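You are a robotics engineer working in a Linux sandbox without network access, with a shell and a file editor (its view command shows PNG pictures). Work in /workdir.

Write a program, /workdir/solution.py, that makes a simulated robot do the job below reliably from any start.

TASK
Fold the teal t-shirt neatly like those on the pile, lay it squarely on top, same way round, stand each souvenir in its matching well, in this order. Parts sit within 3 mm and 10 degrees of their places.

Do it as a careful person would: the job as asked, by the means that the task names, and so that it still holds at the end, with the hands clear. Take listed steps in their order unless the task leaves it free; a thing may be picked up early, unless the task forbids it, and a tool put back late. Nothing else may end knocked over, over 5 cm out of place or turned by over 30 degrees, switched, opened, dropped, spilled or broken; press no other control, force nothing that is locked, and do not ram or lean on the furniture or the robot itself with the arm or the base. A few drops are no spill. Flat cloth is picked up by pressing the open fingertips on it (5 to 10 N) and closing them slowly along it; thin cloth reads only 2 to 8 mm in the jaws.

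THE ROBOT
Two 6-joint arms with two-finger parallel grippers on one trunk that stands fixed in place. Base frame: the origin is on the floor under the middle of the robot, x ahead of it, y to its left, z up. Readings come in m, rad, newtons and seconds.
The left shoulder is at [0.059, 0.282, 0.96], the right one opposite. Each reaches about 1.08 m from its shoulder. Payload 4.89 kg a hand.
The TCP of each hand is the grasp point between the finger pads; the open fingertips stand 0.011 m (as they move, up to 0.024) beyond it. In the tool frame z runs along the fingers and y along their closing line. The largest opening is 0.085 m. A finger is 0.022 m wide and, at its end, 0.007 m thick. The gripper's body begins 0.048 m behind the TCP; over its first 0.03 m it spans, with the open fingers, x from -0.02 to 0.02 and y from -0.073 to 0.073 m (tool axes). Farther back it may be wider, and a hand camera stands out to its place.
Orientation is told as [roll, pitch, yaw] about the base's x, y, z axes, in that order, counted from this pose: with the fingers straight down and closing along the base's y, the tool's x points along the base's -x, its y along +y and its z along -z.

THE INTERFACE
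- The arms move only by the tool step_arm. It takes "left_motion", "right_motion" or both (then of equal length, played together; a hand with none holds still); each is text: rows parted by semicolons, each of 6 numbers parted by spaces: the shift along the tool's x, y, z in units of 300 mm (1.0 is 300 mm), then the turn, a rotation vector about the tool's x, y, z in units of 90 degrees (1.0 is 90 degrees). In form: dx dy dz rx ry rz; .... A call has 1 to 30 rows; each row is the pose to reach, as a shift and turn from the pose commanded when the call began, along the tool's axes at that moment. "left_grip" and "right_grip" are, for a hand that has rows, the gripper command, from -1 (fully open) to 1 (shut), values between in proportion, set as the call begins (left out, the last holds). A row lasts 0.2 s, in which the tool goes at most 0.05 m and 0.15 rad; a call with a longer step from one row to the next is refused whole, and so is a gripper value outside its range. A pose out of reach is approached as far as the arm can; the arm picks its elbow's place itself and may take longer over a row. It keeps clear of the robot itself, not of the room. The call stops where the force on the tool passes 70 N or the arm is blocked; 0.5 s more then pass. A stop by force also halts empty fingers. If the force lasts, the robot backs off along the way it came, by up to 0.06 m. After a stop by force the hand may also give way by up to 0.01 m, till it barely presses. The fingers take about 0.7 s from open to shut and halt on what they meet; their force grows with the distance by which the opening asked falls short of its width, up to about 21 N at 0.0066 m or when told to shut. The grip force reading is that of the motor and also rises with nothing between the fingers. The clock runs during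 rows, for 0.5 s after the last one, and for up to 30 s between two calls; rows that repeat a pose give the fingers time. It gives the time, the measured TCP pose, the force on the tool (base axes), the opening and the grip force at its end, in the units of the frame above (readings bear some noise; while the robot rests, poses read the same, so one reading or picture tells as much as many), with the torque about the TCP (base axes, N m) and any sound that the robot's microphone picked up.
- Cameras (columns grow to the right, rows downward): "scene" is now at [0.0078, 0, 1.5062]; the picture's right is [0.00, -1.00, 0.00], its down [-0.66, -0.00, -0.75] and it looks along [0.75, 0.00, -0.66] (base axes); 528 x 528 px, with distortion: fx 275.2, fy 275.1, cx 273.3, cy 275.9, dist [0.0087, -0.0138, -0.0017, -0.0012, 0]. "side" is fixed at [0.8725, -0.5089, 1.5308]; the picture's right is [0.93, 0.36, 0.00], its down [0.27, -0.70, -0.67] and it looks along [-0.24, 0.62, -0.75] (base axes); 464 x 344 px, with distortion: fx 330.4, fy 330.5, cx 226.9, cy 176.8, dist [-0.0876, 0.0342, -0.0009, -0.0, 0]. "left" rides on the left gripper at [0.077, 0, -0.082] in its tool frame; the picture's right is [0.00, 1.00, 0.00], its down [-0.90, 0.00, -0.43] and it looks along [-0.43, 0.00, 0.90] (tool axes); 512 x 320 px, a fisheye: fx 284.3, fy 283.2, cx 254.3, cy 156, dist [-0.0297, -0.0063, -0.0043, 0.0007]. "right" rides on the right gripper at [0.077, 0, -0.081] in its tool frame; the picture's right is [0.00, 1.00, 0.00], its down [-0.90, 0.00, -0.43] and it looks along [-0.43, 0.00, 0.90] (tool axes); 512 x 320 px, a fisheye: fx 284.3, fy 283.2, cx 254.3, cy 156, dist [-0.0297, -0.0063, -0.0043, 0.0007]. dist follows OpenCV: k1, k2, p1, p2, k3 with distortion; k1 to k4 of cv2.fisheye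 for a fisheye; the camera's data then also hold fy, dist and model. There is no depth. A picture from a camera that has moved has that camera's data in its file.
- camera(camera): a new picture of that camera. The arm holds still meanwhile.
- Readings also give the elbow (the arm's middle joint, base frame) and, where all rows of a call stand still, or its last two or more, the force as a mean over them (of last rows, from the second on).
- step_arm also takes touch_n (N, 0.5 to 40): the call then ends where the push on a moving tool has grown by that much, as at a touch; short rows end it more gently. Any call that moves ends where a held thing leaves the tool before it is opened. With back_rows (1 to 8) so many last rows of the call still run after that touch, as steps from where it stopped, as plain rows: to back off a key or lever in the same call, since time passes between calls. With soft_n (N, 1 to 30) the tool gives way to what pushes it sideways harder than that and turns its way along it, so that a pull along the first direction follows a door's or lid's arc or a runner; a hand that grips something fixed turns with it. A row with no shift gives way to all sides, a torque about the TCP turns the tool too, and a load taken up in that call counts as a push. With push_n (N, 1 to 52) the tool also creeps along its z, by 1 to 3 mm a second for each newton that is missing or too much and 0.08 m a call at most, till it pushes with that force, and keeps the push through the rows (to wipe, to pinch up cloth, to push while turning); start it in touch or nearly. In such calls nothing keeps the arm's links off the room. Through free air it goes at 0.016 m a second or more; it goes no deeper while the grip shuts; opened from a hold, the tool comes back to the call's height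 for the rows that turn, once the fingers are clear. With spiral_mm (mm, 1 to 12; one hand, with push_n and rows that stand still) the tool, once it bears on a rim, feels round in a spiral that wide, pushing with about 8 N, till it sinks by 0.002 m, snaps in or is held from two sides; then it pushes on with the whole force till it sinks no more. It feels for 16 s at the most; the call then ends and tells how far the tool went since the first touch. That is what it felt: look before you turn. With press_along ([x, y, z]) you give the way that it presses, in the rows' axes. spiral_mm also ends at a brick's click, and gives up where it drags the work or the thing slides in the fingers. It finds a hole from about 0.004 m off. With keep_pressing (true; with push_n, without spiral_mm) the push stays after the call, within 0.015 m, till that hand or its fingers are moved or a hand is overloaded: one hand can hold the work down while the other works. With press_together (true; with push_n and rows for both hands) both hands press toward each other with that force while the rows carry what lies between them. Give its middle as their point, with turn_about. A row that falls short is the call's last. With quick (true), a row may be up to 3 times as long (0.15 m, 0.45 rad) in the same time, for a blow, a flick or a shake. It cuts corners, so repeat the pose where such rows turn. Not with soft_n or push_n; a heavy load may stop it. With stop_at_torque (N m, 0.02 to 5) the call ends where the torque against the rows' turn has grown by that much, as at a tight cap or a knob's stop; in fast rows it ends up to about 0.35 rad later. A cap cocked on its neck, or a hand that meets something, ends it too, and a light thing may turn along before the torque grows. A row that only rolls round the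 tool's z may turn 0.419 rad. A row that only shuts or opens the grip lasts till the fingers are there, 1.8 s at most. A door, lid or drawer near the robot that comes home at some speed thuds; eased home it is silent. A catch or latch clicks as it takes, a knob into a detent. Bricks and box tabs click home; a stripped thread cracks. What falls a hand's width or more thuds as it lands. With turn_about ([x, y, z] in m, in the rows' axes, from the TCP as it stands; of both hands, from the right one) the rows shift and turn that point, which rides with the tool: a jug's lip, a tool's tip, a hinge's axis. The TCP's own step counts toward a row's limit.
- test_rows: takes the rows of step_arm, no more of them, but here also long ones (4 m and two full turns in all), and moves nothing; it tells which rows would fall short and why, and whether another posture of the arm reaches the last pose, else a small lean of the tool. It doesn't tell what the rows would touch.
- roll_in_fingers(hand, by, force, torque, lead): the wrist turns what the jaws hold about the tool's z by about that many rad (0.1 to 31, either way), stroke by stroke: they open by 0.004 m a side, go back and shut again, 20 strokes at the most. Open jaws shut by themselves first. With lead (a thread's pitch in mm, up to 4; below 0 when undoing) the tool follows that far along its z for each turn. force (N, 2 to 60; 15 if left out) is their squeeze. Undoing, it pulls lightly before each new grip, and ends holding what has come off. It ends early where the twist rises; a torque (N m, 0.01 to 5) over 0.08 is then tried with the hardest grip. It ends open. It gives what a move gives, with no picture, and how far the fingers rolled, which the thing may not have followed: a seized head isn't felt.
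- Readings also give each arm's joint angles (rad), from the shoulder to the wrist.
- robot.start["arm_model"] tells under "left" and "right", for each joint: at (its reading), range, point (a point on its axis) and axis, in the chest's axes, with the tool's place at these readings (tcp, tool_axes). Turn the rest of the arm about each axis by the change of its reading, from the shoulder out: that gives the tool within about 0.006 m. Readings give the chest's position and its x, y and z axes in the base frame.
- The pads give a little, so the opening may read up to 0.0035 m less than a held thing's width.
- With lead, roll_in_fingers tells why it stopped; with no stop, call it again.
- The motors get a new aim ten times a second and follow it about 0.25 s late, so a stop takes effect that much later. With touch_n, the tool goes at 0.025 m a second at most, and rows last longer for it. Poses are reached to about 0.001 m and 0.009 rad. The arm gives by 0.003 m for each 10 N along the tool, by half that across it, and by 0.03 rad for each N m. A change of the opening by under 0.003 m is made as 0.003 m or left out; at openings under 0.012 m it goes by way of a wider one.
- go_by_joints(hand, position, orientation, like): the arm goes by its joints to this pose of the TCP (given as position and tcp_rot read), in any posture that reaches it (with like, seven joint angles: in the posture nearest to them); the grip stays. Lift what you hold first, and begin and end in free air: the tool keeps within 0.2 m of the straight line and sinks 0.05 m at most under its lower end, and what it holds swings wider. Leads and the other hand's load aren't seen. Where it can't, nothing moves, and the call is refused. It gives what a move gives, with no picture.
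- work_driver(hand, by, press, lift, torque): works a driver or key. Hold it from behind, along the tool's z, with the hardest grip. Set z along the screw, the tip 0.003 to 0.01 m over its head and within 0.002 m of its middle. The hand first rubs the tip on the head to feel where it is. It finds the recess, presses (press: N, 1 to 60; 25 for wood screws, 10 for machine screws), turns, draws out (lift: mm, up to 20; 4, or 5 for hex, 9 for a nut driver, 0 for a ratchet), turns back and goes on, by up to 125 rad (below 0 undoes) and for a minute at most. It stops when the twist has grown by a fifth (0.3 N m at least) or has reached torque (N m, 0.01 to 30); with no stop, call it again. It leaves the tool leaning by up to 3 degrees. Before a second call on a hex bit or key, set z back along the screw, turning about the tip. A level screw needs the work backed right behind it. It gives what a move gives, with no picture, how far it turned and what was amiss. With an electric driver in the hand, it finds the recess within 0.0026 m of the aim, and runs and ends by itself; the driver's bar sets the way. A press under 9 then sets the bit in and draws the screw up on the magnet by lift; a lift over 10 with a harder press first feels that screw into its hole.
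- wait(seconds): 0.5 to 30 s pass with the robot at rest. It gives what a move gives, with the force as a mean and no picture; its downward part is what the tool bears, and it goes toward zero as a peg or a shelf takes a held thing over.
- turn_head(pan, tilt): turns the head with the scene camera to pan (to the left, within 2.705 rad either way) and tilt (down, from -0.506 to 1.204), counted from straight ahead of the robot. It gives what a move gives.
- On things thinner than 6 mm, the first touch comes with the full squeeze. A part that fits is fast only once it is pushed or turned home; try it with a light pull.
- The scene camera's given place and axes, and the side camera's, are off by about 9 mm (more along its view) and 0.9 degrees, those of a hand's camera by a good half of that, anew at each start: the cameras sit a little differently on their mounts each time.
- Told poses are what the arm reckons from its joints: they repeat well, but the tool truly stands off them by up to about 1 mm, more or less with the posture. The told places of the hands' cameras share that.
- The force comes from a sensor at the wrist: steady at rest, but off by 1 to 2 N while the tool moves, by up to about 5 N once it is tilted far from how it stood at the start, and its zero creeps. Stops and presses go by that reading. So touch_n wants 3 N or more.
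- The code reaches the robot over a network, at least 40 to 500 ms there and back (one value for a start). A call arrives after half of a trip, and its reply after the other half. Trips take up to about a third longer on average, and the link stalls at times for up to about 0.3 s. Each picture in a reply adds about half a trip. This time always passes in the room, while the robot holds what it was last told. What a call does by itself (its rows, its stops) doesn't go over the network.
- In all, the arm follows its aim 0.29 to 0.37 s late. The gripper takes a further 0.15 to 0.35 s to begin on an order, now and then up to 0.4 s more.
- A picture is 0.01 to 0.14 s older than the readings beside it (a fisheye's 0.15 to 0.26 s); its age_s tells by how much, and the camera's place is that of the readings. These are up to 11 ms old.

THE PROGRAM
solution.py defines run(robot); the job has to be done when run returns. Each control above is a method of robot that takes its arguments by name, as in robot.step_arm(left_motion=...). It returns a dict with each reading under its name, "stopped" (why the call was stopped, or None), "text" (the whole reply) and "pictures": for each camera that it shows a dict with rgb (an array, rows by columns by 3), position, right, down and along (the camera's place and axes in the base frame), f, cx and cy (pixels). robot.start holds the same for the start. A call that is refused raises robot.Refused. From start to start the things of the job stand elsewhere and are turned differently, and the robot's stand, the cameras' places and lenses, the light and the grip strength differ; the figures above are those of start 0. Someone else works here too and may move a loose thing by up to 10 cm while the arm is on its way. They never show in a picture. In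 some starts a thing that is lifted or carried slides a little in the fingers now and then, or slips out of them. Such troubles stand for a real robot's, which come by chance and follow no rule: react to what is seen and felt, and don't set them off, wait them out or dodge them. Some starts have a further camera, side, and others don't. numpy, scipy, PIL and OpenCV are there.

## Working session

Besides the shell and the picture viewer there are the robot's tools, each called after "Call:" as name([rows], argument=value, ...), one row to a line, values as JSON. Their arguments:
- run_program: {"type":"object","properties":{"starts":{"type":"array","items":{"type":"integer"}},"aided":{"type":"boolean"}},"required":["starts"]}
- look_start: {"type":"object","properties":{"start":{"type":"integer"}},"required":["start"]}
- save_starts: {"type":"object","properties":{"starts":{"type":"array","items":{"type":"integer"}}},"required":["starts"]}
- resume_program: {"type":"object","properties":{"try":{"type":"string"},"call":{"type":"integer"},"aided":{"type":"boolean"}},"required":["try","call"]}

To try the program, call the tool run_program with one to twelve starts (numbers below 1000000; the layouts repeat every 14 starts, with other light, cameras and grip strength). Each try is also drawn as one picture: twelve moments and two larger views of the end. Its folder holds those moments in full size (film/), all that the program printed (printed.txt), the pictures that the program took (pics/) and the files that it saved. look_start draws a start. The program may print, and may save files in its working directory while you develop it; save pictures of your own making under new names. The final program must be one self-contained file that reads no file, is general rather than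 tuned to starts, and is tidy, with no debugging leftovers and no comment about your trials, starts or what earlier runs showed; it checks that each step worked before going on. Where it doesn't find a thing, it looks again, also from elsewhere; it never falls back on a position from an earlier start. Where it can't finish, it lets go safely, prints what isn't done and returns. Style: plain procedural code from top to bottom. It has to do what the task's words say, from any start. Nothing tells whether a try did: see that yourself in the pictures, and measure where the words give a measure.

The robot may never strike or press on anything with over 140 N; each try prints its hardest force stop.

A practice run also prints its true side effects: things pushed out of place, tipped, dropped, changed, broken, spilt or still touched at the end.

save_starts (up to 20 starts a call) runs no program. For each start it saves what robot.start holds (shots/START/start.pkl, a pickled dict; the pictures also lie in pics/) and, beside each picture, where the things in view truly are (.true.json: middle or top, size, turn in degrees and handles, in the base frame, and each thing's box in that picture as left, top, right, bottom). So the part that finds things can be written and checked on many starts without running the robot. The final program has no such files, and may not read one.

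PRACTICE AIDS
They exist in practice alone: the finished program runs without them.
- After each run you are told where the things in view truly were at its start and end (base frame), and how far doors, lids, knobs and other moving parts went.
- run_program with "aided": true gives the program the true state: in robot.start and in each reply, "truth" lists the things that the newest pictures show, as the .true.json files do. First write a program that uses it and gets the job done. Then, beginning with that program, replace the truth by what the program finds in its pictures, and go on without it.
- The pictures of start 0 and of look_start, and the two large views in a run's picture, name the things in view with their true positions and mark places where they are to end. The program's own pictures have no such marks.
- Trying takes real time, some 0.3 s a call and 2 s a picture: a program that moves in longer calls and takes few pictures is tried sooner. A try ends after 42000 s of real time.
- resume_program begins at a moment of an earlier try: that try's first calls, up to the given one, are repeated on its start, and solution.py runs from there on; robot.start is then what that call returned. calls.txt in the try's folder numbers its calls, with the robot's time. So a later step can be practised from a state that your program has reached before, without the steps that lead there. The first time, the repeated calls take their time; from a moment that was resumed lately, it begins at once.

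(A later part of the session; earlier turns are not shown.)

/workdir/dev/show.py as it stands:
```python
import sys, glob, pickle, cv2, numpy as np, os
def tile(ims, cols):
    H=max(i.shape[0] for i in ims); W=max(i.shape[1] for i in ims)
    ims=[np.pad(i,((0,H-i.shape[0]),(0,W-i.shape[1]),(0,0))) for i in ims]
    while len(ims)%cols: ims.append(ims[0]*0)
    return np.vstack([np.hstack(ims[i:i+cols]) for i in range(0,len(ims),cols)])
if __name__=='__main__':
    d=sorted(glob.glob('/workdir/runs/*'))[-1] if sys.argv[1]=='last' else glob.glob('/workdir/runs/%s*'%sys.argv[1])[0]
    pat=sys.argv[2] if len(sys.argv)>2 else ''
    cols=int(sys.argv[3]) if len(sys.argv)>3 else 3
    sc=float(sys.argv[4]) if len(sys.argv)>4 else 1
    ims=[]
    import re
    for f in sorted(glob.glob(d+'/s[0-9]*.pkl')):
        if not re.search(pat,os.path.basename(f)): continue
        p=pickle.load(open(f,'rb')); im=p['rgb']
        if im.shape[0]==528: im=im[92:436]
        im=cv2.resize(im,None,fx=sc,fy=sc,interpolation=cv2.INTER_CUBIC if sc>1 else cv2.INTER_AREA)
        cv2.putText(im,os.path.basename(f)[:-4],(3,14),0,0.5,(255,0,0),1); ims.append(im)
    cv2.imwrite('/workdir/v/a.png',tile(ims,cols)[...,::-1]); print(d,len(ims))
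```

```bash
cd /workdir; cat src/g_fold.py src/h_job.py
```

```text
# ---------------------------------------------------------------- folding

SHIRT_LENGTH = 0.48


def swing(start, end, rise):
    """Points that carry a flap from one place to another: up in a quarter circle, across and gently down."""
    way, rise = unit(level(end - start, 0)), min(rise, dist(start, end) / 2)
    climb = [start + (way * (1 - np.cos(angle)) + UP * np.sin(angle)) * rise for angle in np.radians([30, 60, 90])]
    return climb + [level(end - way * rise, start[2] + rise), end]


def lay_face_down(width):
    """Draw the shirt, held by its hem, over the table's edge, so that it lies on its face with the collar toward the robot."""
    near = state['near']
    end = near + SHIRT_LENGTH - 0.035
    haul([both(near - 0.07, height, width, 0.5, 0.6) for height in (0.53, 0.36)], settle=2)
    way = (near + 0.12, 0.3, 0.6), (end - 0.13, 0.14, 0.45), (end, 0.03, 0.3), (end, 0.014, 0.3)
    haul([both(x, height, width, 0.5, tilt) for x, height, tilt in way], 0.2)
    release(HANDS)


def find_neck(points, along):
    """The middle between the two peaks of the neck, at the end of the cloth from which `along` leads away."""
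    left = np.cross(UP, along)
    up, aside = points @ along, points @ left
    places = np.arange(aside.min(), aside.max(), 0.002)
    edge = np.array([up[np.abs(aside - place) < 0.002].min(initial=2.0) for place in places])
    offsets, fits = np.arange(-0.072, 0.073, 0.002), []
    for middle, half, slope in product(places[edge < up.min() + 0.03], (0.046, 0.051, 0.056), np.arange(-0.2, 0.21, 0.04)):
        neckline = np.interp(np.abs(offsets) - half, (-0.05, -0.02, 0, 0.013, 0.03), (0.008, 0.006, 0, 0.013, 0.022))
        rest = np.interp(middle + offsets, places, edge, 2.0, 2.0) - neckline - slope * offsets
        fits.append((np.minimum(np.abs(rest - np.median(rest)), 0.008).mean(), middle, np.median(rest)))
    _, middle, end = min(fits)
    return along * end + left * middle


def shirt_axis(points):
    """The direction from the neck to the hem of the shirt that lies spread out."""
    far = np.percentile(points[:, 0], 99)
    rows = [points[np.abs(points[:, 0] - far + back) < 0.004] for back in np.arange(0.05, 0.23, 0.02)]
    middles = [vec(row[:, 0].mean(), (row[:, 1].min() + row[:, 1].max()) / 2, 0) for row in rows if len(row)]
    return unit(vec(1, np.polyfit(*np.array(middles + [find_neck(points, AHEAD)] * 3).T[:2], 1)[0], 0))


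def turn_in(spots, ends, outwards, gap):
    """Pinch one side of the shirt at spots (hand -> place) and swing it inward to the given ends."""
    side = np.sign(outwards[1])
    poses = {hand: pinch_pose(hand, spot, heading(-side * 0.55), gap, 0.4) if SIDE[hand] == side
             else pinch_pose(hand, spot, heading(side * 0.7), gap, 0.56) for hand, spot in spots.items()}
    if len(spots) == 1:
        make_way(*spots)
    # The hand from the other side comes in low, under its partner's forearm.
    hover({hand: (p + (UP * 0.035 - outwards * 0.18) * (SIDE[hand] != side), axes) for hand, (p, axes) in poses.items()}, gap)
    move({hand: (p + UP * 0.04, axes) for hand, (p, axes) in poses.items()}, settle=2)
    missed = pinch(poses)
    if not missed:
        steps = [{} for _ in range(5)]
        for hand, spot in spots.items():
            way = swing(level(spot, TABLE + 0.004), level(ends[hand], TABLE + 0.016), 0.06)
            for step, tip, share in zip(steps, way, (0.4, 0.8, 1, 1, 1)):
                step[hand] = tipped(hand, tip, spin(np.cross(UP, outwards) * 0.25 * share * (SIDE[hand] == side)) @ poses[hand][1])
        haul(steps, 0.15)
    release(spots, 0.03)
    for hand in spots:
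        if SIDE[hand] != side:
            move({hand: (vec(0.74, MIDDLE - side * 0.15, 0.9), aim(hand)[1])}, 0.35)
    return not missed


def fold_side(points, neck, along, hand, bite, gap):
    """Turn one side of the shirt in: that side's hand takes the hem's corner, the other one the sleeve."""
    outwards = np.cross(UP, along) * SIDE[hand]
    up, out = (points - neck) @ along, (points - neck) @ outwards
    tip, inward = corner(points[up < 0.27], outwards)
    spots = {OTHER[hand]: tip + inward * (bite + 0.006)}
    if out[up > 0.33].max() > 0.125:
        height = up[out > out[up > up.max() - 0.08].max() - 0.04].max() - 0.035
        spots[hand] = neck + along * height + outwards * (out[np.abs(up - height) < 0.01].max() - bite)
    ends = {}
    for holder, spot in spots.items():
        line, pull = (0.103 - bite, 0) if holder == hand else (0.12 - bite / 2, 0.015)
        ends[holder] = spot - outwards * 2 * ((spot - neck) @ outwards - line) - along * pull
    log('side', hand, {h: np.round([(s - neck) @ along, (s - neck) @ outwards, (ends[h] - neck) @ outwards], 3).tolist() for h, s in spots.items()})  #D
    return turn_in(spots, ends, outwards, gap)


def lies_spread(points):
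    """Whether the shirt lies at its full size, with neither shoulder tucked under."""
    along = shirt_axis(points)
    up, aside = (points - find_neck(points, along)).dot(np.c_[along, np.cross(UP, along)]).T
    shoulders = aside[up < 0.1]
    log('spread?', up.max(), len(points) * 4e-6, shoulders.min(), shoulders.max())  #D
    return up.max() > 0.42 and len(points) * 0.002 ** 2 > 0.135 and min(-shoulders.min(), shoulders.max()) > 0.16


def fold_sides(points):
    """Turn both sides in, so that the shirt becomes a strip. Returns the places that it covers, its neck and its axis."""
    along, bite, gap = shirt_axis(points), 0.003, 0.03
    for turns in range(5):
        neck = find_neck(points, along)
        up, aside = (points - neck) @ along, (points - neck) @ np.cross(UP, along)  #D
        log('frame', neck, along, 'length', up.max(), 'widths', [[int(1000 * f(aside[np.abs(up - u) < 0.005], initial=0)) for f in (np.min, np.max)] for u in (0.06, 0.14, 0.22, 0.3, 0.37)])  #D
        aside = (points - neck) @ np.cross(UP, along)
        if np.abs(aside).max() < 0.135 or turns == 4:
            break
        if not fold_side(points, neck, along, max(HANDS, key=lambda hand: (aside * SIDE[hand]).max()), bite, gap):
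            bite, gap = bite + 0.004, gap + 0.006
        points = cloth_points(look_at_cloth(), z=TABLE + 0.008)
    return points, neck, along


def fold_half(points, neck, along):
    """Bring the strip's hem over to the collar."""
    left = np.cross(UP, along)
    up, aside = (points - neck) @ along, (points - neck) @ left
    height = min(np.percentile(up, 99.5) - 0.04, (1.02 - neck[0]) / along[0])
    row = aside[np.abs(up - height) < 0.01]
    spots = {hand: neck + along * height + left * SIDE[hand] * ((row * SIDE[hand]).max() - 0.008) for hand in HANDS}
    poses = {hand: pinch_pose(hand, spot, heading(-SIDE[hand] * 0.6), 0.036, 0.4) for hand, spot in spots.items()}
    log('half', neck, along, 'length', up.max(), height, row.min(), row.max(), [pose[1][:, 2].round(2).tolist() for pose in poses.values()])  #D
    pinch_at(poses, 0.036)
    shift = -along * 2 * (height - FOLDED[0]) - left * (row.max() + row.min()) / 2
    ways = {hand: swing(level(spot, TABLE + 0.008), level(spot + shift, TABLE + 0.03), 0.075) for hand, spot in spots.items()}
    haul([{hand: tipped(hand, ways[hand][k], poses[hand][1]) for hand in HANDS} for k in range(5)], 0.16)
    release(HANDS, 0.03)


def packet_fold(points):
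    """The middle of the packet's fold, which is its far edge, the yaw square to it, and the packet's width there."""
    middle = np.median(points[:, 1])
    edge = np.array([(y, points[np.abs(points[:, 1] - y) < 0.003, 0].max()) for y in middle + np.linspace(-0.07, 0.07, 15)])
    ahead = heading(-np.arctan(np.polyfit(*edge.T, 1)[0]))
    far, left = np.mean(edge @ ahead[1::-1]), np.cross(UP, ahead)
    right_end, left_end = np.percentile((points @ left)[points @ ahead > far - 0.04], (0.5, 99.5))
    return ahead * far + left * (left_end + right_end) / 2, bearing(ahead), left_end - right_end


def is_neat(points):
    """Whether the packet is square and of the size of those on the pile."""
    _, yaw, at_fold = packet_fold(points)
    length, width, _ = np.ptp(points @ spin(UP * yaw), axis=0)
    filled = len(points) * 0.002 ** 2 / (length * width)
    log('neat?', at_fold, length, width, filled)  #D
    return at_fold > 0.175 and 0.195 < width < 0.242 and 0.19 < length < 0.25 and filled > 0.83


def holding_fold(middle, yaw, tilt, half, gap=0.0):
    """Poses of both hands at the ends of the packet's fold."""
    turn = spin(UP * yaw) @ spin(-LEFT * tilt)
    return {hand: tips_at(middle + heading(yaw + np.pi / 2) * SIDE[hand] * half, turn @ down(-SIDE[hand] * np.pi / 2, 0.3), gap)
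            for hand in HANDS}


def over_pile(pile, half, *way):
    """Steps of both hands with the fold, given as distance ahead of the pile's middle, height over it and tilt."""
    return [holding_fold(placed(vec(ahead, 0.005, height), pile, PILE_TOP), pile[2], tilt, half) for ahead, height, tilt in way]


LAYING = ((0.0, 0.26, 0.7), (0.135, 0.26, 1.1), (0.135, 0.21, 1.1), (0.03, 0.125, 0.95), (-0.062, 0.035, 0.85),
          (-0.092, 0.015, 0.85))


def ready_for_packet(pile):
    """Whether the pile at (x, y, yaw) lies on the table, clear of the packet and within reach of both hands."""
    corners = placed(block(0.225, 0.206, 0), pile, 0)
    return (corners[:, 0].min() > state['near'] - 0.015 and corners[:, 1].max() < state['border']
            and all(reachable(hand, *step[hand], 0.809) for step in over_pile(pile, 0.085, *LAYING) for hand in HANDS))


def fetch_pile():
    """Push the pile to where both hands reach it."""
    state.setdefault('home', look_at_pile())
    for _ in range(5):
        here = state['pile']
        if ready_for_packet(here):
            return
        goals = [vec(x, state['border'] - gap - 0.1125 * np.sin(yaw) - 0.103 * np.cos(yaw), yaw)
                 for x, gap, yaw in product(np.arange(0.7, 0.87, 0.02), (0.022, 0.04), np.arange(0.0, 0.6, 0.1))]
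        goals = [goal for goal in goals if all(ready_for_packet(goal + slack) for slack in (vec(0.012, -0.01, 0), vec(-0.025, 0.008, 0.13)))]
        if not goals:
            break
        shove_pile(sorted(goals, key=lambda goal: abs(wrap(bearing(goal - here) - (goal[2] + here[2] + np.pi) / 2))
                          + 0.08 * abs(goal[2] - here[2]) / dist(goal, here))[:12])
    raise Setback('cannot bring the pile within reach')


def lay_on_pile(points):
    """Take the packet by the ends of its fold and lay it on the pile, collar side up."""
    fold, yaw, width = packet_fold(points)
    log('packet', fold, yaw, width, 'neck', spin(-UP * yaw) @ (find_neck(points, heading(yaw)) - fold))  #D
    half, back = min(width / 2 - 0.02, 0.1), -heading(yaw)
    poses = holding_fold(level(fold + back * 0.006, TABLE + 0.004), yaw, 0, half, 0.055)
    pinch_at(poses, 0.055)
    state['top'] = PILE_TOP + 0.025
    haul([holding_fold(level(fold + back * way, TABLE + height), yaw, 0, half)
          for way, height in ((0.02, 0.08), (0.08, 0.2), (0.1, 0.28))], 0.15)
    views('hang')  #D
    steps = over_pile(state['pile'], half, *LAYING)
    haul(steps[:2], 0.15, settle=5)
    haul(steps[2:], 0.12)
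    grip({hand: 0.03 for hand in HANDS}, 2)
    steps = over_pile(state['pile'], half, (-0.132, 0.025, 0.85)) + over_pile(state['pile'], half + 0.05, (-0.152, 0.1, 0.6))
    move({hand: [step[hand] for step in steps] for hand in HANDS}, 0.12)


def lies_squarely(picture, pile):
    """Whether nothing hangs out over the pile at (x, y, yaw), and the print shows in its place on top."""
    box, z, axes = np.repeat(pile[:2], 2) + (-0.22, 0.22, -0.22, 0.22), PILE_TOP + 0.015, spin(UP * pile[2])[:2, :2]
    beyond = np.abs((cloth_points([picture], box, z)[:, :2] - pile[:2]) @ axes).max(axis=0) - np.array(FOLDED) / 2
    red, places = top_view(picture, picture['rgb'][..., 0], box, 0.002, z)
    places = (places[..., :2] - pile[:2]) @ axes
    red *= (np.abs(places) < (0.1, 0.07)).all(axis=-1)
    for emblem in blobs(morph(red > 0.55 * np.percentile(red, 99.5), cv2.MORPH_OPEN, 5), 250)[:1]:
        along, across = (places[emblem].min(axis=0) + places[emblem].max(axis=0)) / 2
        log('square?', beyond, along, across, emblem.sum())  #D
        return beyond.max() < 0.014 and emblem.sum() < 1500 and -0.07 < along < -0.01 and abs(across) < 0.02
    return False


def take_off_pile():
    """Pinch the shirt that lies on the pile."""
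    make_way('right')
    p, axes = pinch_pose('right', state['pile'], heading(state['pile'][2]), 0.04)
    hover({'right': (p + UP * 0.06, axes)}, 0.04)
    move({'right': (p + UP * 0.035, axes)}, 0.025, touch_n=5)
    log('on pile', tips('right'), force('right'))  #D
    grip({'right': 0.0}, 5)
    log('on pile', opening('right'), force('right'))  #D
    move({'right': (aim('right')[0] + UP * 0.04, axes)}, 0.1)


# ---------------------------------------------------------------- the job

def get_ready():
    """Measure the hand cameras, the table and all that is on it."""
    move({hand: (vec(0.66, 0.3 * SIDE[hand], 1.08), down(0, 0.5)) for hand in HANDS}, 0.35, 1.3,
         {hand: WIDE for hand in HANDS}, settle=2)
    for hand in HANDS:
        state['mount'][hand] = mount_error(photo(hand), opening(hand))[0]
    state['near'], state['left'] = table_edges(photo('scene'))
    state['heap'] = np.unique(np.round(cloth_points(look_at_cloth(y=-0.1))[:, :2] / 0.016), axis=0) * 0.016
    survey([*SOUVENIRS, 'stand'])
    state['stand_home'] = state['stand']


def clear_table():
    """Make room for the shirt: the souvenirs and the stand go to the left."""
    goal = vec(0.93, max(0.355, state['stand'][1]), state['stand'][2])
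    clear_lane(goal, 0.29)
    slide_stand(goal, 0.02)


def fold_and_pile(side, last_try):
    """Open the shirt out, starting from its tip on this side, fold it and lay it on the pile."""
    tag('rope')  #D
    width = take_hem(side)
    tag('laydown')  #D
    lay_face_down(width)
    tag('sides')  #D
    points = cloth_points(look_at_cloth())
    if not lies_spread(points) and not last_try:
        raise Setback('the shirt does not lie flat')
    strip = fold_sides(points)
    tag('half')  #D
    fold_half(*strip)
    points = cloth_points(look_at_cloth(0.72), z=TABLE + 0.012)
    neat = is_neat(points)
    if neat or last_try:
        state['border'] = points[:, 1].min() - 0.01
        tag('fetch')  #D
        fetch_pile()
        tag('lay')  #D
        lay_on_pile(points)
        tag('result')  #D
        views('result')  #D
        if not lies_squarely(view_of_pile(state['pile']), state['pile']):
            raise Setback('the shirt does not lie squarely on the pile')
    if not neat:
        raise Setback('the shirt is not folded neatly')


def start_over():
    """Bring the shirt back to the middle of the table and the pile to its place."""
    tag('over')  #D
    if state['top'] > PILE_TOP and not any(holds(hand) for hand in HANDS):
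        take_off_pile()
    put_down()
    views('over')  #D
    if 'home' in state:
        return_pile()


def trouble_with(step, *arguments):
    """Do a step. Returns why it failed, or None."""
    try:
        step(*arguments)
    except (Setback, state['robot'].Refused) as trouble:
        log('TROUBLE', traceback.format_exc()); print(DEV['tag'], trouble); views('trouble')  #D
        return str(trouble)
    return None


def run(robot):
    state.update(robot=robot, reading=robot.start, mount={}, table_colour={}, seated=[], heap=[], top=PILE_TOP)
    state['aim'] = {hand: measured(hand) for hand in HANDS}
    tag('ready')  #D
    trouble = trouble_with(get_ready)
    if trouble:
        print('Not done: the shirt and the souvenirs;', trouble)
        return
    tag('clear')  #D
    troubles = {'the shirt': trouble_with(clear_table)}
    state['heap'] = []
    if not troubles['the shirt']:
        for attempt, side in enumerate((1, -1, -1, 1)):
            troubles['the shirt'] = trouble_with(fold_and_pile, side, attempt == 3)
            if not troubles['the shirt'] or attempt == 3 or trouble_with(start_over):
                break
        if any(holds(hand) for hand in HANDS):
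            trouble_with(put_down)
    if 'home' in state:
        tag('return')  #D
        troubles['the pile'] = trouble_with(return_pile)
    tag('stand')  #D
    troubles['the stand'] = trouble_with(slide_stand, state['stand_home'], 0.006)
    for name in SOUVENIRS:
        tag('seat-' + name)  #D
        troubles['the ' + name] = trouble_with(seat, name)
    travel({hand: rest_pose(hand) for hand in HANDS}, 0.9)
    for what, trouble in troubles.items():
        if trouble:
            print('Not done:', what + ';', trouble)
```

```bash
cd /workdir; cat old/src019/g_fold.py | sed -n 45,135p; cat dev/main_full.py; cat src/z_dev.py; cat dev/t32.py
```

```text
    return unit(vec(1, np.polyfit(*np.array(middles + [find_neck(points, AHEAD)] * 3).T[:2], 1)[0], 0))


def turn_in(spots, ends, outwards, gap):
    """Pinch one side of the shirt at spots (hand -> place) and swing it inward to the given ends."""
    side = np.sign(outwards[1])
    poses = {hand: pinch_pose(hand, spot, heading(-side * 0.55), gap, 0.4) if SIDE[hand] == side
             else pinch_pose(hand, spot, heading(side * 0.7), gap, 0.56) for hand, spot in spots.items()}
    if len(spots) == 1:
        make_way(*spots)
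    # The hand from the other side comes in low, under its partner's forearm.
    hover({hand: (p + (UP * 0.035 - outwards * 0.18) * (SIDE[hand] != side), axes) for hand, (p, axes) in poses.items()}, gap)
    move({hand: (p + UP * 0.04, axes) for hand, (p, axes) in poses.items()}, settle=2)
    missed = pinch(poses)
    if not missed:
        steps = [{} for _ in range(5)]
        for hand, spot in spots.items():
            way = swing(level(spot, TABLE + 0.004), level(ends[hand], TABLE + 0.016), 0.06)
            for step, tip, share in zip(steps, way, (0.4, 0.8, 1, 1, 1)):
                step[hand] = tipped(hand, tip, spin(np.cross(UP, outwards) * 0.25 * share * (SIDE[hand] == side)) @ poses[hand][1])
        haul(steps, 0.15)
    release(spots, 0.03)
    for hand in spots:
        if SIDE[hand] != side:
            move({hand: (vec(0.74, MIDDLE - side * 0.15, 0.9), aim(hand)[1])}, 0.35)
    return not missed


def fold_side(points, neck, along, hand, bite, gap):
    """Turn one side of the shirt in: that side's hand takes the hem's corner, the other one the sleeve."""
    outwards = np.cross(UP, along) * SIDE[hand]
    up, out = (points - neck) @ along, (points - neck) @ outwards
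    tip, inward = corner(points[up < 0.27], outwards)
    spots = {OTHER[hand]: tip + inward * (bite + 0.006)}
    if out[up > 0.33].max() > 0.125:
        height = up[out > out[up > up.max() - 0.08].max() - 0.04].max() - 0.035
        spots[hand] = neck + along * height + outwards * (out[np.abs(up - height) < 0.01].max() - bite)
    ends = {}
    for holder, spot in spots.items():
        line, pull = (0.1 - bite, 0) if holder == hand else (0.122 - bite / 2, 0.015)
        ends[holder] = spot - outwards * 2 * ((spot - neck) @ outwards - line) - along * pull
    log('side', hand, {h: np.round([(s - neck) @ along, (s - neck) @ outwards, (ends[h] - neck) @ outwards], 3).tolist() for h, s in spots.items()})  #D
    return turn_in(spots, ends, outwards, gap)


def fold_sides():
    """Turn both sides in, so that the shirt becomes a strip. Returns the places that it covers, its neck and its axis."""
    points = cloth_points(look_at_cloth())
    along, bite, gap = shirt_axis(points), 0.014, 0.045
    if DEV['small']: bite, gap = 0.003, 0.03  #D
    for turns in range(5):
        neck = find_neck(points, along)
        up, aside = (points - neck) @ along, (points - neck) @ np.cross(UP, along)
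        hand = max(HANDS, key=lambda hand: (aside * SIDE[hand]).max())
        log('frame', neck, along, 'length', up.max(), 'widths', [[int(1000 * f(aside[np.abs(up - u) < 0.005])) for f in (np.min, np.max)] for u in (0.06, 0.14, 0.22, 0.3, 0.37)])  #D
        if np.abs(aside).max() < 0.135 or turns == 4:
            break
        if not fold_side(points, neck, along, hand, bite, gap):
            bite, gap = bite + 0.004, gap + 0.006
        points = cloth_points(look_at_cloth(), z=TABLE + 0.008)
    return points, neck, along


def fold_half(points, neck, along):
    """Bring the strip's hem over to the collar."""
    left = np.cross(UP, along)
    up, aside = (points - neck) @ along, (points - neck) @ left
    short, inside, gap, turn = 0.04, 0.008, 0.036, 0.6
    if DEV['diagonal']: short, inside, gap, turn = 0.032, 0.024, 0.04, np.interp(neck[0], (0.58, 0.63), (1.25, 0.9))  #D
    height = min(np.percentile(up, 99.5) - short, (1.02 - neck[0]) / along[0])
    row = aside[np.abs(up - height) < 0.01]
    spots = {hand: neck + along * height + left * SIDE[hand] * ((row * SIDE[hand]).max() - inside) for hand in HANDS}
    poses = {hand: pinch_pose(hand, spot, heading(-SIDE[hand] * turn), gap, 0.4) for hand, spot in spots.items()}
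    log('half', neck, along, 'length', up.max(), height, row.min(), row.max(), [pose[1][:, 2].round(2).tolist() for pose in poses.values()])  #D
    hover(poses, gap)
    if pinch(poses):
        raise Setback('cannot pinch the hem')
    shift = -along * 2 * (height - 0.24) - left * (row.max() + row.min()) / 2
    ways = {hand: swing(level(spot, TABLE + 0.008), level(spot + shift, TABLE + 0.03), 0.075) for hand, spot in spots.items()}
    haul([{hand: tipped(hand, ways[hand][k], poses[hand][1]) for hand in HANDS} for k in range(5)], 0.16)
    release(HANDS, 0.03)


def packet_fold(points):
    """The middle of the packet's fold, which is its far edge, the yaw square to it, and its length."""
    middle = np.median(points[:, 1])
    edge = np.array([(y, points[np.abs(points[:, 1] - y) < 0.003, 0].max()) for y in middle + np.linspace(-0.07, 0.07, 15)])
    ahead = heading(-np.arctan(np.polyfit(*edge.T, 1)[0]))
    far, left = np.mean(edge @ ahead[1::-1]), np.cross(UP, ahead)
    right_end, left_end = np.percentile((points @ left)[points @ ahead > far - 0.04], (0.5, 99.5))
    return ahead * far + left * (left_end + right_end) / 2, bearing(ahead), left_end - right_end
LP = [0.5346, 0.6668, 0.5821, 0.556, 0.683, 0.5193, 0.5957, 0.5092, 0.6646, 0.629, 0.5397, 0.6048]
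_run, _lies_squarely, _is_neat, _views = run, lies_squarely, is_neat, views
def once(key):
    if DEV.get('fault') == key: DEV['fault'] = None; log('FAULT', key); return True
    return False
def lies_squarely(*a): return _lies_squarely(*a) and not once('square')
def is_neat(*a): return _is_neat(*a) and not once('neat')
def views(t):
    if t == 'hang' and once('left'): grip({'left': 0.03}); grip({'left': 0.0})
    if t == 'hang' and once('both'): grip({h: 0.03 for h in HANDS}); grip({h: 0.0 for h in HANDS})
    _views(t)
def run(robot):
    k = int(np.argmin(np.abs(np.array(LP) - robot.start['left_position'][0])))
    DEV['fault'] = {0: 'square', 5: 'square', 9: 'square', 2: 'neat', 7: 'neat', 4: 'left', 10: 'both'}.get(k)
    try: _run(robot); print('t', state['reading']['t'], state['seated'])
    except Exception as e:
        log(traceback.format_exc()); print('CRASH', DEV['tag'], repr(e))


# ---------------------------------------------------------------- dev hooks
import pickle, time, traceback
DEV = dict(n=0, tag='', truth={}, t0=time.time())
def log(*a):
    with open('log.txt', 'a') as f: print('[%.1f|%d]' % (state['reading']['t'], time.time() - DEV['t0']), *[np.round(x, 4).tolist() if isinstance(x, (np.ndarray, float, np.floating)) else x for x in a], file=f)
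def tag(t):
    DEV['tag'] = t; log('==', t)
def check_reply(r, paths, done):
    keys = ('_mean force', '_position', '_tcp_rot', '_force', '_torque', '_width', '_joint', '_elbow', 'chest', 'head pan', 'joints allow')
    nt = [l for l in r['text'].split('\n') if not (any(k in l[:26] for k in keys) or l.startswith('t: '))]
    for h, p in paths.items():
        e, a = np.linalg.norm(measured(h)[0] - p[-1][0]), angle_between(measured(h)[1], p[-1][1])
        if done and (e > 0.005 or a > 0.04): log('   off', h, e, a, force(h))
    if nt or r['stopped'] or not done: log('   !!', done, (r['stopped'] or '')[:90], [x[:170] for x in nt if x != r['stopped']])
_call = call
def call(control, **arguments):
    r = _call(control, **arguments)
    if control == 'camera':
        DEV['last'] = r.get('truth') or []
        DEV['truth'].update({(t['name'].split()[-1] if 'folded' not in t['name'] else 'pile'): t for t in DEV['last'][::-1]})
    return r
def keep(camera, picture):
    DEV['n'] += 1
    pickle.dump(dict(picture, truth=DEV['last'], mount=dict(state['mount']), state={k: v for k, v in state['reading'].items() if k not in ('pictures', 'truth', 'text', 'arm_model')}), open('s%03d_%s_%s.pkl' % (DEV['n'], DEV['tag'], camera), 'wb'))
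def compare(name):
    t = DEV['truth'].get(name); w = state[name]['where'] if name in SOUVENIRS else state[name]
    extra = ['misfit %.2f' % (state[name]['misfit'] * 1000), '' if state[name]['rest'] is UPRIGHT else 'LYING'] if name in SOUVENIRS else []
    if t and name == 'pile': t = max([x for x in DEV['last'] if 'folded' in x['name']] or [t], key=lambda x: x['centre'][2])
    if t: log('  see', name, w, 'err', np.round((w[:2] - t['centre'][:2]) * 1000, 1), round(float(np.degrees(wrap(w[2] - np.radians(t.get('yaw', 0)), np.pi / 2))), 1), 'tilt', t.get('tilt'), *extra)
    else: log('  see', name, w, *extra)
def inspect(hand, name):
    photo(hand); t, s = DEV['truth'].get(name), DEV['truth'].get('stand')
    if t and s:
        w = placed(vec(*SOUVENIRS[name]['well'], 0), vec(*s['centre'][:2], np.radians(s['yaw'])), 0)
        log('  true', name, np.array(t['centre']) - w, t.get('yaw'), s['yaw'], 'tilt', t.get('tilt'), 'in tool', measured(hand)[1].T @ (t['centre'] - measured(hand)[0]))
def views(t):
    old = DEV['tag']; DEV['tag'] = old + '-' + t
    photo('scene'); s = DEV['truth'].get('t-shirt') or {}
    if DEV.get('side', True):
        try: photo('side')
        except Exception: DEV['side'] = False
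    log('  view', t, {k: v for k, v in s.items() if k in ('own_corners', 'neck', 'size', 'centre', 'top_z', 'lies_open', 'yaw')})
    DEV['tag'] = old
def true_corner(p):
    s = DEV['truth'].get('t-shirt')
    if s and 'own_corners' in s:
        C = np.array(s['own_corners']); i = int(np.argmin(np.hypot(*(C[:, :2] - p[:2]).T))); log('  nearest corner', i, C[i] - p)
exec(open('/workdir/dev/load.py').read())
ims=[]
for r in sys.argv[1].split(','):
  for d in sorted(glob.glob('/workdir/runs/'+r),key=lambda d:(d.split('_start')[0],int(d.split('start')[-1]))):
    run=os.path.basename(d); H=looks(run,'half'); L=looks(run,'sides')
    if not H: continue
    n=int(os.path.basename(H[0][0])[1:4]); L=[l for l in L if int(os.path.basename(l[0])[1:4])<n]
    ims.append(drawn(load_look(L[-1]),(0.53,1.12,-0.2,0.18),0.002,run[3:]+' strip %d'%len(L)))
    ims.append(drawn(load_look(H[0]),(0.53,1.12,-0.2,0.18),0.002,run[3:]))
save(ims,8)
```

```bash
cd /workdir; cat src/b_vision.py src/e_pile.py; ls runs | tr '\n' ' '; nproc
```

```text
# ---------------------------------------------------------------- cameras

def photo(camera):
    """A new picture, with a hand camera's place corrected and the colours prepared."""
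    picture = dict(call('camera', camera=camera)['pictures'][camera])
    keep(camera, picture)  #D
    return prepared(camera, picture, measured(camera) if camera in HANDS else None)


def prepared(camera, picture, tool):
    picture['axes'] = np.c_[picture['right'], picture['down'], picture['along']]
    picture['tool'] = tool
    if camera in state['mount']:
        picture = remounted(picture, state['mount'][camera])
    logs = np.log(cv2.GaussianBlur(picture['rgb'].astype(np.float32), (0, 0), 0.8) + 6)
    red, blue, light = logs[..., 0] - logs[..., 1], logs[..., 2] - logs[..., 1], logs[..., 1]
    table = (blue < -0.3) & (blue > -0.85) & (red > -0.05) & (red < 0.3) & (light > 4.2)
    if table.sum() > 3000 or camera not in state['table_colour']:
        state['table_colour'][camera] = [np.median(channel[table]) for channel in (red, blue, light)]
    picture['red'], picture['blue'], picture['light'] = (
        channel - base for channel, base in zip((red, blue, light), state['table_colour'][camera]))
    return picture


def remounted(picture, error):
    """The picture's data with the camera shifted and turned on its hand."""
    tool = picture['tool'][1]
    return dict(picture, position=picture['position'] + tool @ error[:3], axes=spin(tool @ error[3:]) @ picture['axes'])


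def project(picture, points):
    """Pixels of points."""
    x, y, z = np.moveaxis((np.asarray(points, float) - picture['position']) @ picture['axes'], -1, 0)
    k = picture['dist']
    if picture['model'] == 'fisheye':
        r = np.maximum(np.hypot(x, y), 1e-9)
        t = np.minimum(np.arctan2(r, z), 1.5)
        scale = t * np.polyval([k[3], k[2], k[1], k[0], 1], t * t) / r
        u, v = x * scale, y * scale
    else:
        x, y = x / np.maximum(z, 1e-3), y / np.maximum(z, 1e-3)
        r2 = np.minimum(x * x + y * y, 3.0)
        scale = np.polyval([k[4], k[1], k[0], 1], r2)
        u = x * scale + 2 * k[2] * x * y + k[3] * (r2 + 2 * x * x)
        v = y * scale + k[2] * (r2 + 2 * y * y) + 2 * k[3] * x * y
    return np.stack([picture['f'] * u + picture['cx'], picture['fy'] * v + picture['cy']], -1)


def rays(picture, pixels):
    """Directions of view of pixels."""
    pixels = np.asarray(pixels, float).reshape(-1, 2)
    flat = (pixels - [picture['cx'], picture['cy']]) / [picture['f'], picture['fy']]
    k = np.asarray(picture['dist'], float)
    if picture['model'] == 'fisheye':
        t = r = np.maximum(np.linalg.norm(flat, axis=1), 1e-9)
        for _ in range(8):
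            t = r / np.polyval([k[3], k[2], k[1], k[0], 1], t * t)
        local = np.c_[flat * (np.sin(t) / r)[:, None], np.cos(t)]
    else:
        local = np.c_[cv2.undistortPoints(flat[:, None], np.eye(3), k)[:, 0], np.ones(len(flat))]
        local /= np.linalg.norm(local, axis=1)[:, None]
    return local @ picture['axes'].T


def on_level(picture, pixels, z):
    """Where the pixels' rays meet the level plane at the height z."""
    d = rays(picture, pixels)
    return picture['position'] + d * ((z - picture['position'][2]) / np.minimum(d[:, 2], -1e-3))[:, None]


def sample(image, pixels, outside=0.0):
    """Image values at an array of pixel places."""
    flat = pixels.reshape(-1, pixels.shape[-2], 2).astype(np.float32)
    values = cv2.remap(image.astype(np.float32), flat, None, cv2.INTER_LINEAR, borderValue=outside)
    return values.reshape(pixels.shape[:-1])


def blobs(mask, least):
    """The connected patches of a mask, largest first."""
    count, labels, stats, _ = cv2.connectedComponentsWithStats(mask.astype(np.uint8), connectivity=4)
    order = sorted(range(1, count), key=lambda i: -stats[i, 4])
    return [labels == i for i in order if stats[i, 4] >= least]


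def morph(mask, operation, size):
    kernel = cv2.getStructuringElement(cv2.MORPH_ELLIPSE, (size, size))
    return cv2.morphologyEx(mask.astype(np.uint8), operation, kernel) > 0


def at_border(mask):
    return mask[[0, -1]].any() or mask[:, [0, -1]].any()


def pixels_of(mask):
    return np.argwhere(mask)[:, ::-1].astype(float)


def solve(misses, start, guess, spread, tolerance, rounds=4):
    """Robust least squares: parameters near `guess` (by `spread`) that make the misses small."""
    values = np.array(start, float)
    for _ in range(rounds):
        miss = misses(values)
        slopes = np.stack([(misses(values + step) - miss) * 100 for step in np.diag(spread) / 100], axis=1)
        weighted = slopes.T / (1 + (miss / tolerance) ** 2)
        values -= spread * np.linalg.solve(weighted @ slopes + np.eye(len(values)),
                                           weighted @ miss + (values - guess) / spread)
    return values


def normals_of(points, onward):
    """Unit normals in the picture, to the left of the way from `points` to `onward`."""
    along = (onward - points) / np.linalg.norm(onward - points, axis=1)[:, None]
    return along[:, ::-1] * [1, -1]


def edge_fit(image, outline, start, guess, spread, reaches, least):
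    """Move an outline onto the image's edges.

    outline(values) gives pixels on the edges and pixels a little onward, with the light side to the left.
    Returns the values and, for each point of the outline, whether it lies on an edge.
    """
    values = start
    for reach in reaches:
        points, onward = outline(values)
        normals = normals_of(points, onward)
        steps = np.arange(-reach - 1, reach + 1.01, 0.25)
        profile = sample(image, points[:, None] + normals[:, None] * steps[:, None], np.nan)
        slope, steps = np.nan_to_num(profile[:, 8:] - profile[:, :-8]), steps[4:-4]
        weight = np.maximum(slope - 0.6 * slope.max(axis=1, keepdims=True), 0)
        weight *= np.abs(steps - steps[slope.argmax(axis=1), None]) < 2.5
        edges = points + normals * (weight @ steps / np.maximum(weight.sum(axis=1), 1e-9))[:, None]
        seen = slope.max(axis=1) > least

        def misses(trial):
            return ((outline(trial)[0] - edges) * normals).sum(axis=1) * seen

        values = solve(misses, values, guess, spread, 0.4 * reach)
    return values, seen & (np.abs(misses(values)) < 1.2)


def finger_edges(gap):
    """Points on the fingertips' outline as the hand camera sees it, and points a little onward, in tool axes."""
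    tip, x0, x1, points, onward = tip_depth(gap) + 0.0012, 0.0081, -0.0119, [], []
    for s in (-1, 1):
        inner, outer = s * (gap / 2 + 0.0003), s * (gap / 2 + 0.008)
        edges = [((x1, inner, tip - 0.028), (x1, inner, tip - 0.005), 8),
                 ((x1 + 0.003, inner, tip), (x0 - 0.003, inner, tip), 8),
                 ((x0, inner + s * 0.0015, tip), (x0, outer - s * 0.0015, tip), 12),
                 ((x0, outer, tip - 0.002), (x0, outer, tip - 0.008), 4)]
        for a, b, count in edges:
            points.append(np.linspace(a, b, count))
            onward.append(points[-1] + s * unit(np.subtract(b, a)) * 0.001)
    return np.vstack(points), np.vstack(onward)


def mount_error(picture, gap):
    """How the hand camera sits off its told place, from where it sees its own fingertips."""
    p, axes = picture['tool']
    points, onward = (p + local @ axes.T for local in finger_edges(gap))
    image = cv2.GaussianBlur(picture['rgb'][..., 0].astype(np.float32), (0, 0), 0.6)

    def outline(error):
        moved = remounted(picture, error)
        return project(moved, points), project(moved, onward)

    guess, spread = np.zeros(6), vec(0.004, 0.004, 0.004, 0.004, 0.004, 0.004)
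    told, side = outline(guess)[0], 2 * normals_of(*outline(guess))
    shifts = np.mgrid[-40:41, -32:33].reshape(2, -1).T[:, None]
    contrast = np.minimum(sample(image, told + side + shifts) - sample(image, told - side + shifts), 70)
    best = contrast.reshape(len(shifts), 2, -1).sum(axis=2).argmax(axis=0)
    found = told + np.repeat(shifts[best, 0], len(told) // 2, axis=0)
    start = solve(lambda error: (outline(error)[0] - found).ravel() / 4, guess, guess, spread, 50)
    return edge_fit(image, outline, start, guess, spread, (5, 3, 2), 15)



# ---------------------------------------------------------------- the pile

# A folded shirt from its fold to its collar and across. The pile's yaw is the way that the collars point.
FOLDED, PILE_TOP = (0.244, 0.215), TABLE + 0.041
FOLDED_OUTLINE = ((0.108, 0), (0.108, 0.087), (0.083, 0.102), (0, 0.103), (-0.102, 0.092), (-0.112, 0))


def find_pile(picture):
    """The pile's (x, y, yaw) or None, and whether all of it is in view. The print shows on top, toward the fold."""
    cloth, top = teal(picture), state['top']
    if top == PILE_TOP:
        cloth[cloth] = on_level(picture, pixels_of(cloth), TABLE + 0.015)[:, 1] < state['border']
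    shape = [(x, side * y, z) for x, y in FOLDED_OUTLINE for side in (-1, 1) for z in (0.02, top - TABLE - 0.01)]
    along, across = np.mgrid[-0.08:0.08:0.003, -0.07:0.07:0.003]
    for patch in blobs(morph(cloth, cv2.MORPH_OPEN, 5), 2500)[:3]:
        misfit, where = fit_silhouette(picture, patch, shape, TABLE, np.arange(8) * np.pi / 4)
        printed = 1 - sample(cloth, project(picture, placed(np.stack([along, across, 0 * along], -1), where, top - 0.01)))
        log('pile fit', misfit, vec(*where), printed.mean(), at_border(patch))  #D
        if 'home' in state and misfit < (0.0055 if top == PILE_TOP else 0.02):
            yaw = state['pile'][2] + wrap(where[2] - state['pile'][2], np.pi / 2)
        elif misfit < 0.0055 and printed.mean() > 0.05:
            quarters = np.round(bearing([(printed * along).sum(), (printed * across).sum()]) / (np.pi / 2))
            yaw = wrap(where[2] + (quarters + 2) * np.pi / 2)
        else:
            continue
        return vec(*fit_silhouette(picture, patch, shape, TABLE, [yaw])[1]), not at_border(patch)
    return None, False


def view_of_pile(place):
    """A picture from the right hand, high above a place."""
    view = looking_at('right', level(place, state['top']), 0.4, aside=0.38)
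    travel({'left': rest_pose('left'), 'right': view}, 0.95, {'right': WIDE}, settle=2)
    return photo('right')


def look_at_pile():
    """Measure the pile from above its last known place, or else look for it along the table."""
    for place in (state.get('pile', (0.82, -0.6)), (0.75, -0.7), (0.8, -0.35), (0.9, -0.6)):
        for _ in range(3):
            where, whole = find_pile(view_of_pile(place))
            if where is None:
                break
            state['pile'] = where
            compare('pile')  #D
            if whole and dist(where, place) < 0.07:
                return where
            place = where
    raise Setback('cannot find the pile')


def plan_shove(goal, face):
    """A push on one side of the pile along an arc toward the goal: the pile's way, the tool's and the opening; or None.

    Two fingertips bear on the lowest shirt, off the middle by as much as the arc's slant and turn ask for.
    For more reach they come closer together and the tool leans over sideways.
    """
    here, half = state['pile'], FOLDED[face % 2] / 2 - 0.011
    turn, facing = wrap(goal[2] - here[2]), here[2] + face * np.pi / 2
    off = wrap(bearing(goal - here) - facing - turn / 2)
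    slant = np.clip(off, -0.45, 0.45)
    length = max(dist(here, goal) * np.cos(off - slant) / np.sinc(turn / 2 / np.pi), 0.2 * abs(turn), 0.005)
    aside = -half * np.tan(slant) - 0.0077 * turn / length
    way = np.cumsum([here] + [(heading(facing + slant + turn * (k + 0.5) / 6) * length + UP * turn) / 6 for k in range(6)], axis=0)
    for (gap, roll), side, lean, flip in product(((WIDE, 0), (0.06, 0.07), (0.04, 0.13), (0.025, 0.22), (0.014, 0.35)),
                                                 (1, -1), (0.35, 0.25, 0.15), (0, np.pi)):
        poses = []
        for k, back in [(0, 0.03)] + [(k, 0) for k in range(7)]:
            ahead = heading(facing + turn * k / 6)
            tip = (level(way[k], TABLE + 0.0025 + 0.011 * np.sin(lean) + roll * (gap / 2 + 0.007))
                   - ahead * (half + back + 0.011) + np.cross(UP, ahead) * np.clip(aside, gap / 2 - 0.098, 0.098 - gap / 2))
            poses.append(tips_at(tip, spin(ahead * roll * side) @ down(bearing(ahead) + flip, lean * np.cos(flip)), gap))
        if all(reachable('right', *pose, 0.808) for pose in poses) and np.ptp([posture('right', *pose)[3] for pose in poses]) < 3:
            return way, poses, gap
    return None


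def shove_pile(goals):
    """Push the pile toward the easiest of these (x, y, yaw) and measure it again."""
    here, plans = state['pile'], []
    for (rank, goal), face in product(enumerate(goals), range(4)):
        plan = plan_shove(goal, face) if (goal - here) @ heading(goal[2] + face * np.pi / 2) > -0.01 else None
        if plan and dist(plan[0][-1], goal) < 0.75 * dist(here, goal) + 0.2 * abs(wrap(goal[2] - here[2])):
            plans.append((dist(plan[0][-1], goal) - 0.2 * plan[2] + 0.0005 * rank, len(plans), plan))
    if not plans:
        raise Setback('cannot reach the pile')
    make_way('right')
    way, poses, gap = min(plans)[2]
    steps = 6 if gap > 0.05 else sum(dist(here, place) < 0.09 for place in way[:-1])
    log('shove', here, 'end', way[-1], 'gap', gap, 'steps', steps)  #D
    travel({'right': tipped('right', poses[0][0] + poses[0][1][:, 2] * tip_depth(0) + UP * 0.09, poses[0][1])}, 0.87, {'right': gap})
    if move({'right': poses[0]}, 0.05, touch_n=10) and move({'right': poses[1:steps + 2]}, 0.1, 0.4):
        state['pile'] = way[steps]
    log('shoved', force('right'))  #D
    move({'right': (aim('right')[0] + unit(poses[steps][0] - poses[steps + 1][0]) * 0.02, aim('right')[1])})
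    move({'right': tipped('right', tips('right') + UP * 0.09, aim('right')[1])})
    look_at_pile()
    log('shove error', state['pile'] - way[steps], [(t['centre'], t['yaw']) for t in DEV['last'] if 'folded' in t['name']])  #D


def return_pile():
    """Push the pile back to where it was."""
    look_at_pile()
    for _ in range(7):
        if dist(state['pile'], state['home']) < 0.02 and abs(wrap(state['pile'][2] - state['home'][2])) < 0.17:
            return
        shove_pile([state['home']])
    raise Setback('the pile is not back in its place')
002_start8 003_start8 004_start8 005_start11 005_start12 005_start8 005_start9 006_start0 006_start1 006_start10 006_start11 006_start2 006_start3 006_start4 006_start5 006_start6 006_start7 006_start8 006_start9 007_start4 008_start6 009_start8 010_start0 010_start1 010_start10 010_start11 010_start2 010_start3 010_start4 010_start5 010_start6 010_start7 010_start8 010_start9 011_start0 011_start1 011_start10 011_start11 011_start2 011_start3 011_start4 011_start5 011_start6 011_start7 011_start8 011_start9 012_start0 012_start1 012_start11 012_start12 012_start13 012_start2 012_start3 012_start4 012_start5 012_start6 012_start7 012_start9 013_start0 013_start1 013_start10 013_start11 013_start2 013_start3 013_start4 013_start5 013_start6 013_start7 013_start8 013_start9 014_start0 014_start1 014_start10 014_start11 014_start2 014_start3 014_start4 014_start5 014_start6 014_start7 014_start8 014_start9 015_start0 015_start1 015_start10 015_start11 015_start12 015_start13 015_start2 015_start4 015_start5 015_start6 015_start7 015_start9 016_start0 016_start13 016_start5 017_start0 017_start5 018_start0 018_start1 018_start10 018_start11 018_start2 018_start3 018_start4 018_start5 018_start6 018_start7 018_start8 018_start9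 019_start16 019_start17 019_start18 019_start19 019_start20 019_start21 019_start22 019_start23 019_start24 019_start25 019_start26 019_start27 020_start0 020_start1 020_start10 020_start11 020_start2 020_start3 020_start4 020_start5 020_start6 020_start7 020_start8 020_start9 021_start0 021_start1 021_start10 021_start11 021_start3 021_start4 021_start5 021_start7 021_start8 022_start0 022_start1 022_start10 022_start11 022_start2 022_start3 022_start4 022_start5 022_start6 022_start7 022_start8 022_start9 2
```

```bash
cd /workdir; python3 dev/t32.py '022_*' && cp v/a.png v/b.png; python3 dev/t32.py '019_*'; cat dev/load.py; grep -h -E "neat\?|half " runs/022_start*/log.txt | head -40 | cut -c1-220
```

```text
"""exec the src sections into one namespace for offline tests"""
import glob, pickle, os, sys, json, re, time
sys.path.insert(0, '/workdir/dev')
from show import tile
for f in sorted(glob.glob('/workdir/src/[a-y]_*.py')): exec(compile(open(f).read(), f, 'exec'))
def log(*a): pass
def reset(): state.update(mount={}, table_colour={}, seated=[], due=[], heap=[])
def tool_of(st, h):
    r, p, y = st[h + '_tcp_rot']; return np.array(st[h + '_position']), down(y, -p, r)
def pic(f):
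    p = pickle.load(open(f, 'rb')); cam = f[:-4].split('_')[-1]
    q = prepared(cam, dict(p), tool_of(p['state'], cam) if cam in HANDS else None); q['cam'] = cam; q['file'] = f
    q['T'] = {t['name'].split()[-1] if 'folded' not in t['name'] else 'pile': t for t in (p.get('truth') or [])[::-1]}
    return q
def files(run, pat): return [f for f in sorted(glob.glob('/workdir/runs/%s/s[0-9]*.pkl' % run)) if re.search(pat, os.path.basename(f))]
def save(ims, cols): cv2.imwrite('/workdir/v/a.png', tile(ims, cols)[..., ::-1])
np.set_printoptions(precision=4, suppress=True, linewidth=170)
reset()
def fused(ps, box, step=0.002, z=TABLE + 0.003):
    """colour top view from the best picture per place; x up, y left"""
    best = out = None
    for p in ps:
        ch = [top_view(p, p['rgb'][..., c], box, step, z) for c in range(3)]; places = ch[0][1]
        im = np.stack([c[0] for c in ch], -1)
        w = top_view(p, ~own_fingers(p) * 1.0, box, step, z)[0] ** 4 / np.linalg.norm(places - p['position'], axis=-1)
        if best is None: best, out = w, im
        else: out = np.where((w > best)[..., None], im, out); best = np.maximum(best, w)
    return np.ascontiguousarray(np.clip(out[::-1, ::-1] * 1.15, 0, 255).astype(np.uint8))
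def px(p, box, step=0.002): return int((box[3] - p[1]) / step), int((box[1] - p[0]) / step)
def looks(run, pat):
    """pairs of pictures taken by look_at_cloth"""
    fs = files(run, pat + '_(left|right)'); out = []
    for a, b in zip(fs, fs[1:]):
        if a.endswith('left.pkl') and b.endswith('right.pkl') and int(os.path.basename(b)[1:4]) == int(os.path.basename(a)[1:4]) + 1:
            if pickle.load(open(a, 'rb'))['state']['left_position'][2] > 1.0: out.append((a, b))
    return out
def load_look(pair):
    reset(); ps = []
    for f in pair:
        state['mount'] = pickle.load(open(f, 'rb'))['mount']; ps.append(pic(f))
    return ps
def drawn(ps, box, step=0.002, label=''):
    im = fused(ps, box, step); T = ps[-1]['T'].get('t-shirt') or ps[0]['T'].get('t-shirt')
    if T and 'own_corners' in T:
        for i, c in enumerate(T['own_corners'] + [T['neck']]): cv2.putText(im, '0123n'[i], tuple(np.array(px(c, box, step)) + (-4, 4)), 0, 0.4, (255, 0, 255), 1)
    cv2.putText(im, label or ps[0]['file'].split('start')[-1][:-9], (3, 12), 0, 0.42, (255, 0, 0), 1)
    return im
[296.3|3413] half [0.6109, 0.0111, 0.0] [0.9965, -0.0834, 0.0] length 0.4458 0.3982 -0.0614 0.084 [[0.41, -0.28, -0.87], [0.35, 0.24, -0.9]]
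[318.7|4045] neat? 0.1938 0.2123 0.2263 0.8697
[318.2|3567] half [0.6682, 0.0004, 0.0] [0.9983, -0.0576, 0.0] length 0.4408 0.3524 -0.0687 0.1121 [[0.41, -0.28, -0.87], [0.38, 0.26, -0.89]]
[341.8|4140] neat? 0.1942 0.23 0.2165 0.8647
[251.2|2951] half [0.6134, -0.0128, 0.0] [0.9991, -0.0416, 0.0] length 0.4447 0.3955 -0.0632 0.0932 [[0.41, -0.28, -0.87], [0.35, 0.24, -0.9]]
[270.0|3442] neat? 0.198 0.223 0.226 0.8739
[301.0|3596] half [0.6096, -0.0041, 0.0] [0.9983, -0.0585, 0.0] length 0.432 0.386 -0.052 0.0948 [[0.35, -0.24, -0.9], [0.32, 0.22, -0.92]]
[322.0|4163] neat? 0.1804 0.23 0.2102 0.8347
[260.5|3006] half [0.5846, -0.0129, 0.0] [0.9992, -0.0392, 0.0] length 0.4551 0.4059 -0.0536 0.0967 [[0.32, -0.22, -0.92], [0.32, 0.22, -0.92]]
[277.8|3468] neat? 0.1919 0.2278 0.2071 0.8889
[244.4|2872] half [0.5808, -0.0209, 0.0] [0.9999, 0.0135, 0.0] length 0.4474 0.4025 -0.0885 0.0576 [[0.32, -0.22, -0.92], [0.32, 0.22, -0.92]]
[261.5|3364] neat? 0.1982 0.2177 0.2162 0.9011
[565.8|9443] half [0.5881, -0.0062, 0.0] [0.9995, -0.0302, 0.0] length 0.4392 0.393 -0.0782 0.0759 [[0.32, -0.22, -0.92], [0.32, 0.22, -0.92]]
[582.0|9720] neat? 0.202 0.2182 0.2319 0.825
[258.4|3020] half [0.609, -0.0157, 0.0] [0.9999, -0.0108, 0.0] length 0.4515 0.4029 -0.0741 0.0799 [[0.41, -0.28, -0.87], [0.35, 0.24, -0.9]]
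[275.9|3485] neat? 0.1957 0.2162 0.2184 0.8924
[269.6|3720] half [0.6054, 0.0082, 0.0] [0.9992, -0.0391, 0.0] length 0.4385 0.3935 -0.1189 0.0917 [[0.35, -0.24, -0.9], [0.32, 0.22, -0.92]]
[286.7|4095] neat? 0.2266 0.2409 0.252 0.8389
[249.1|3027] half [0.6219, 0.0108, 0.0] [0.9978, -0.0666, 0.0] length 0.4416 0.3961 -0.0932 0.0652 [[0.47, -0.32, -0.83], [0.35, 0.24, -0.9]]
[265.6|3445] neat? 0.2032 0.2314 0.2325 0.8611
[217.7|3054] half [0.5928, -0.0119, 0.0] [0.9985, -0.0554, 0.0] length 0.4385 0.3874 -0.0611 0.0893 [[0.32, -0.22, -0.92], [0.32, 0.22, -0.92]]
[236.5|3622] neat? 0.1835 0.2576 0.2255 0.8092
[254.6|3734] half [0.6011, -0.0099, 0.0] [0.9981, -0.0617, 0.0] length 0.4404 0.3948 -0.0464 0.0944 [[0.35, -0.24, -0.9], [0.32, 0.22, -0.92]]
[274.4|4184] neat? 0.188 0.2453 0.2275 0.8232
[620.5|10767] half [0.6117, -0.028, 0.0] [0.9996, 0.0278, 0.0] length 0.435 0.3884 -0.0806 0.0715 [[0.35, -0.24, -0.9], [0.32, 0.22, -0.92]]
[638.8|11087] neat? 0.188 0.2783 0.2315 0.8158
```

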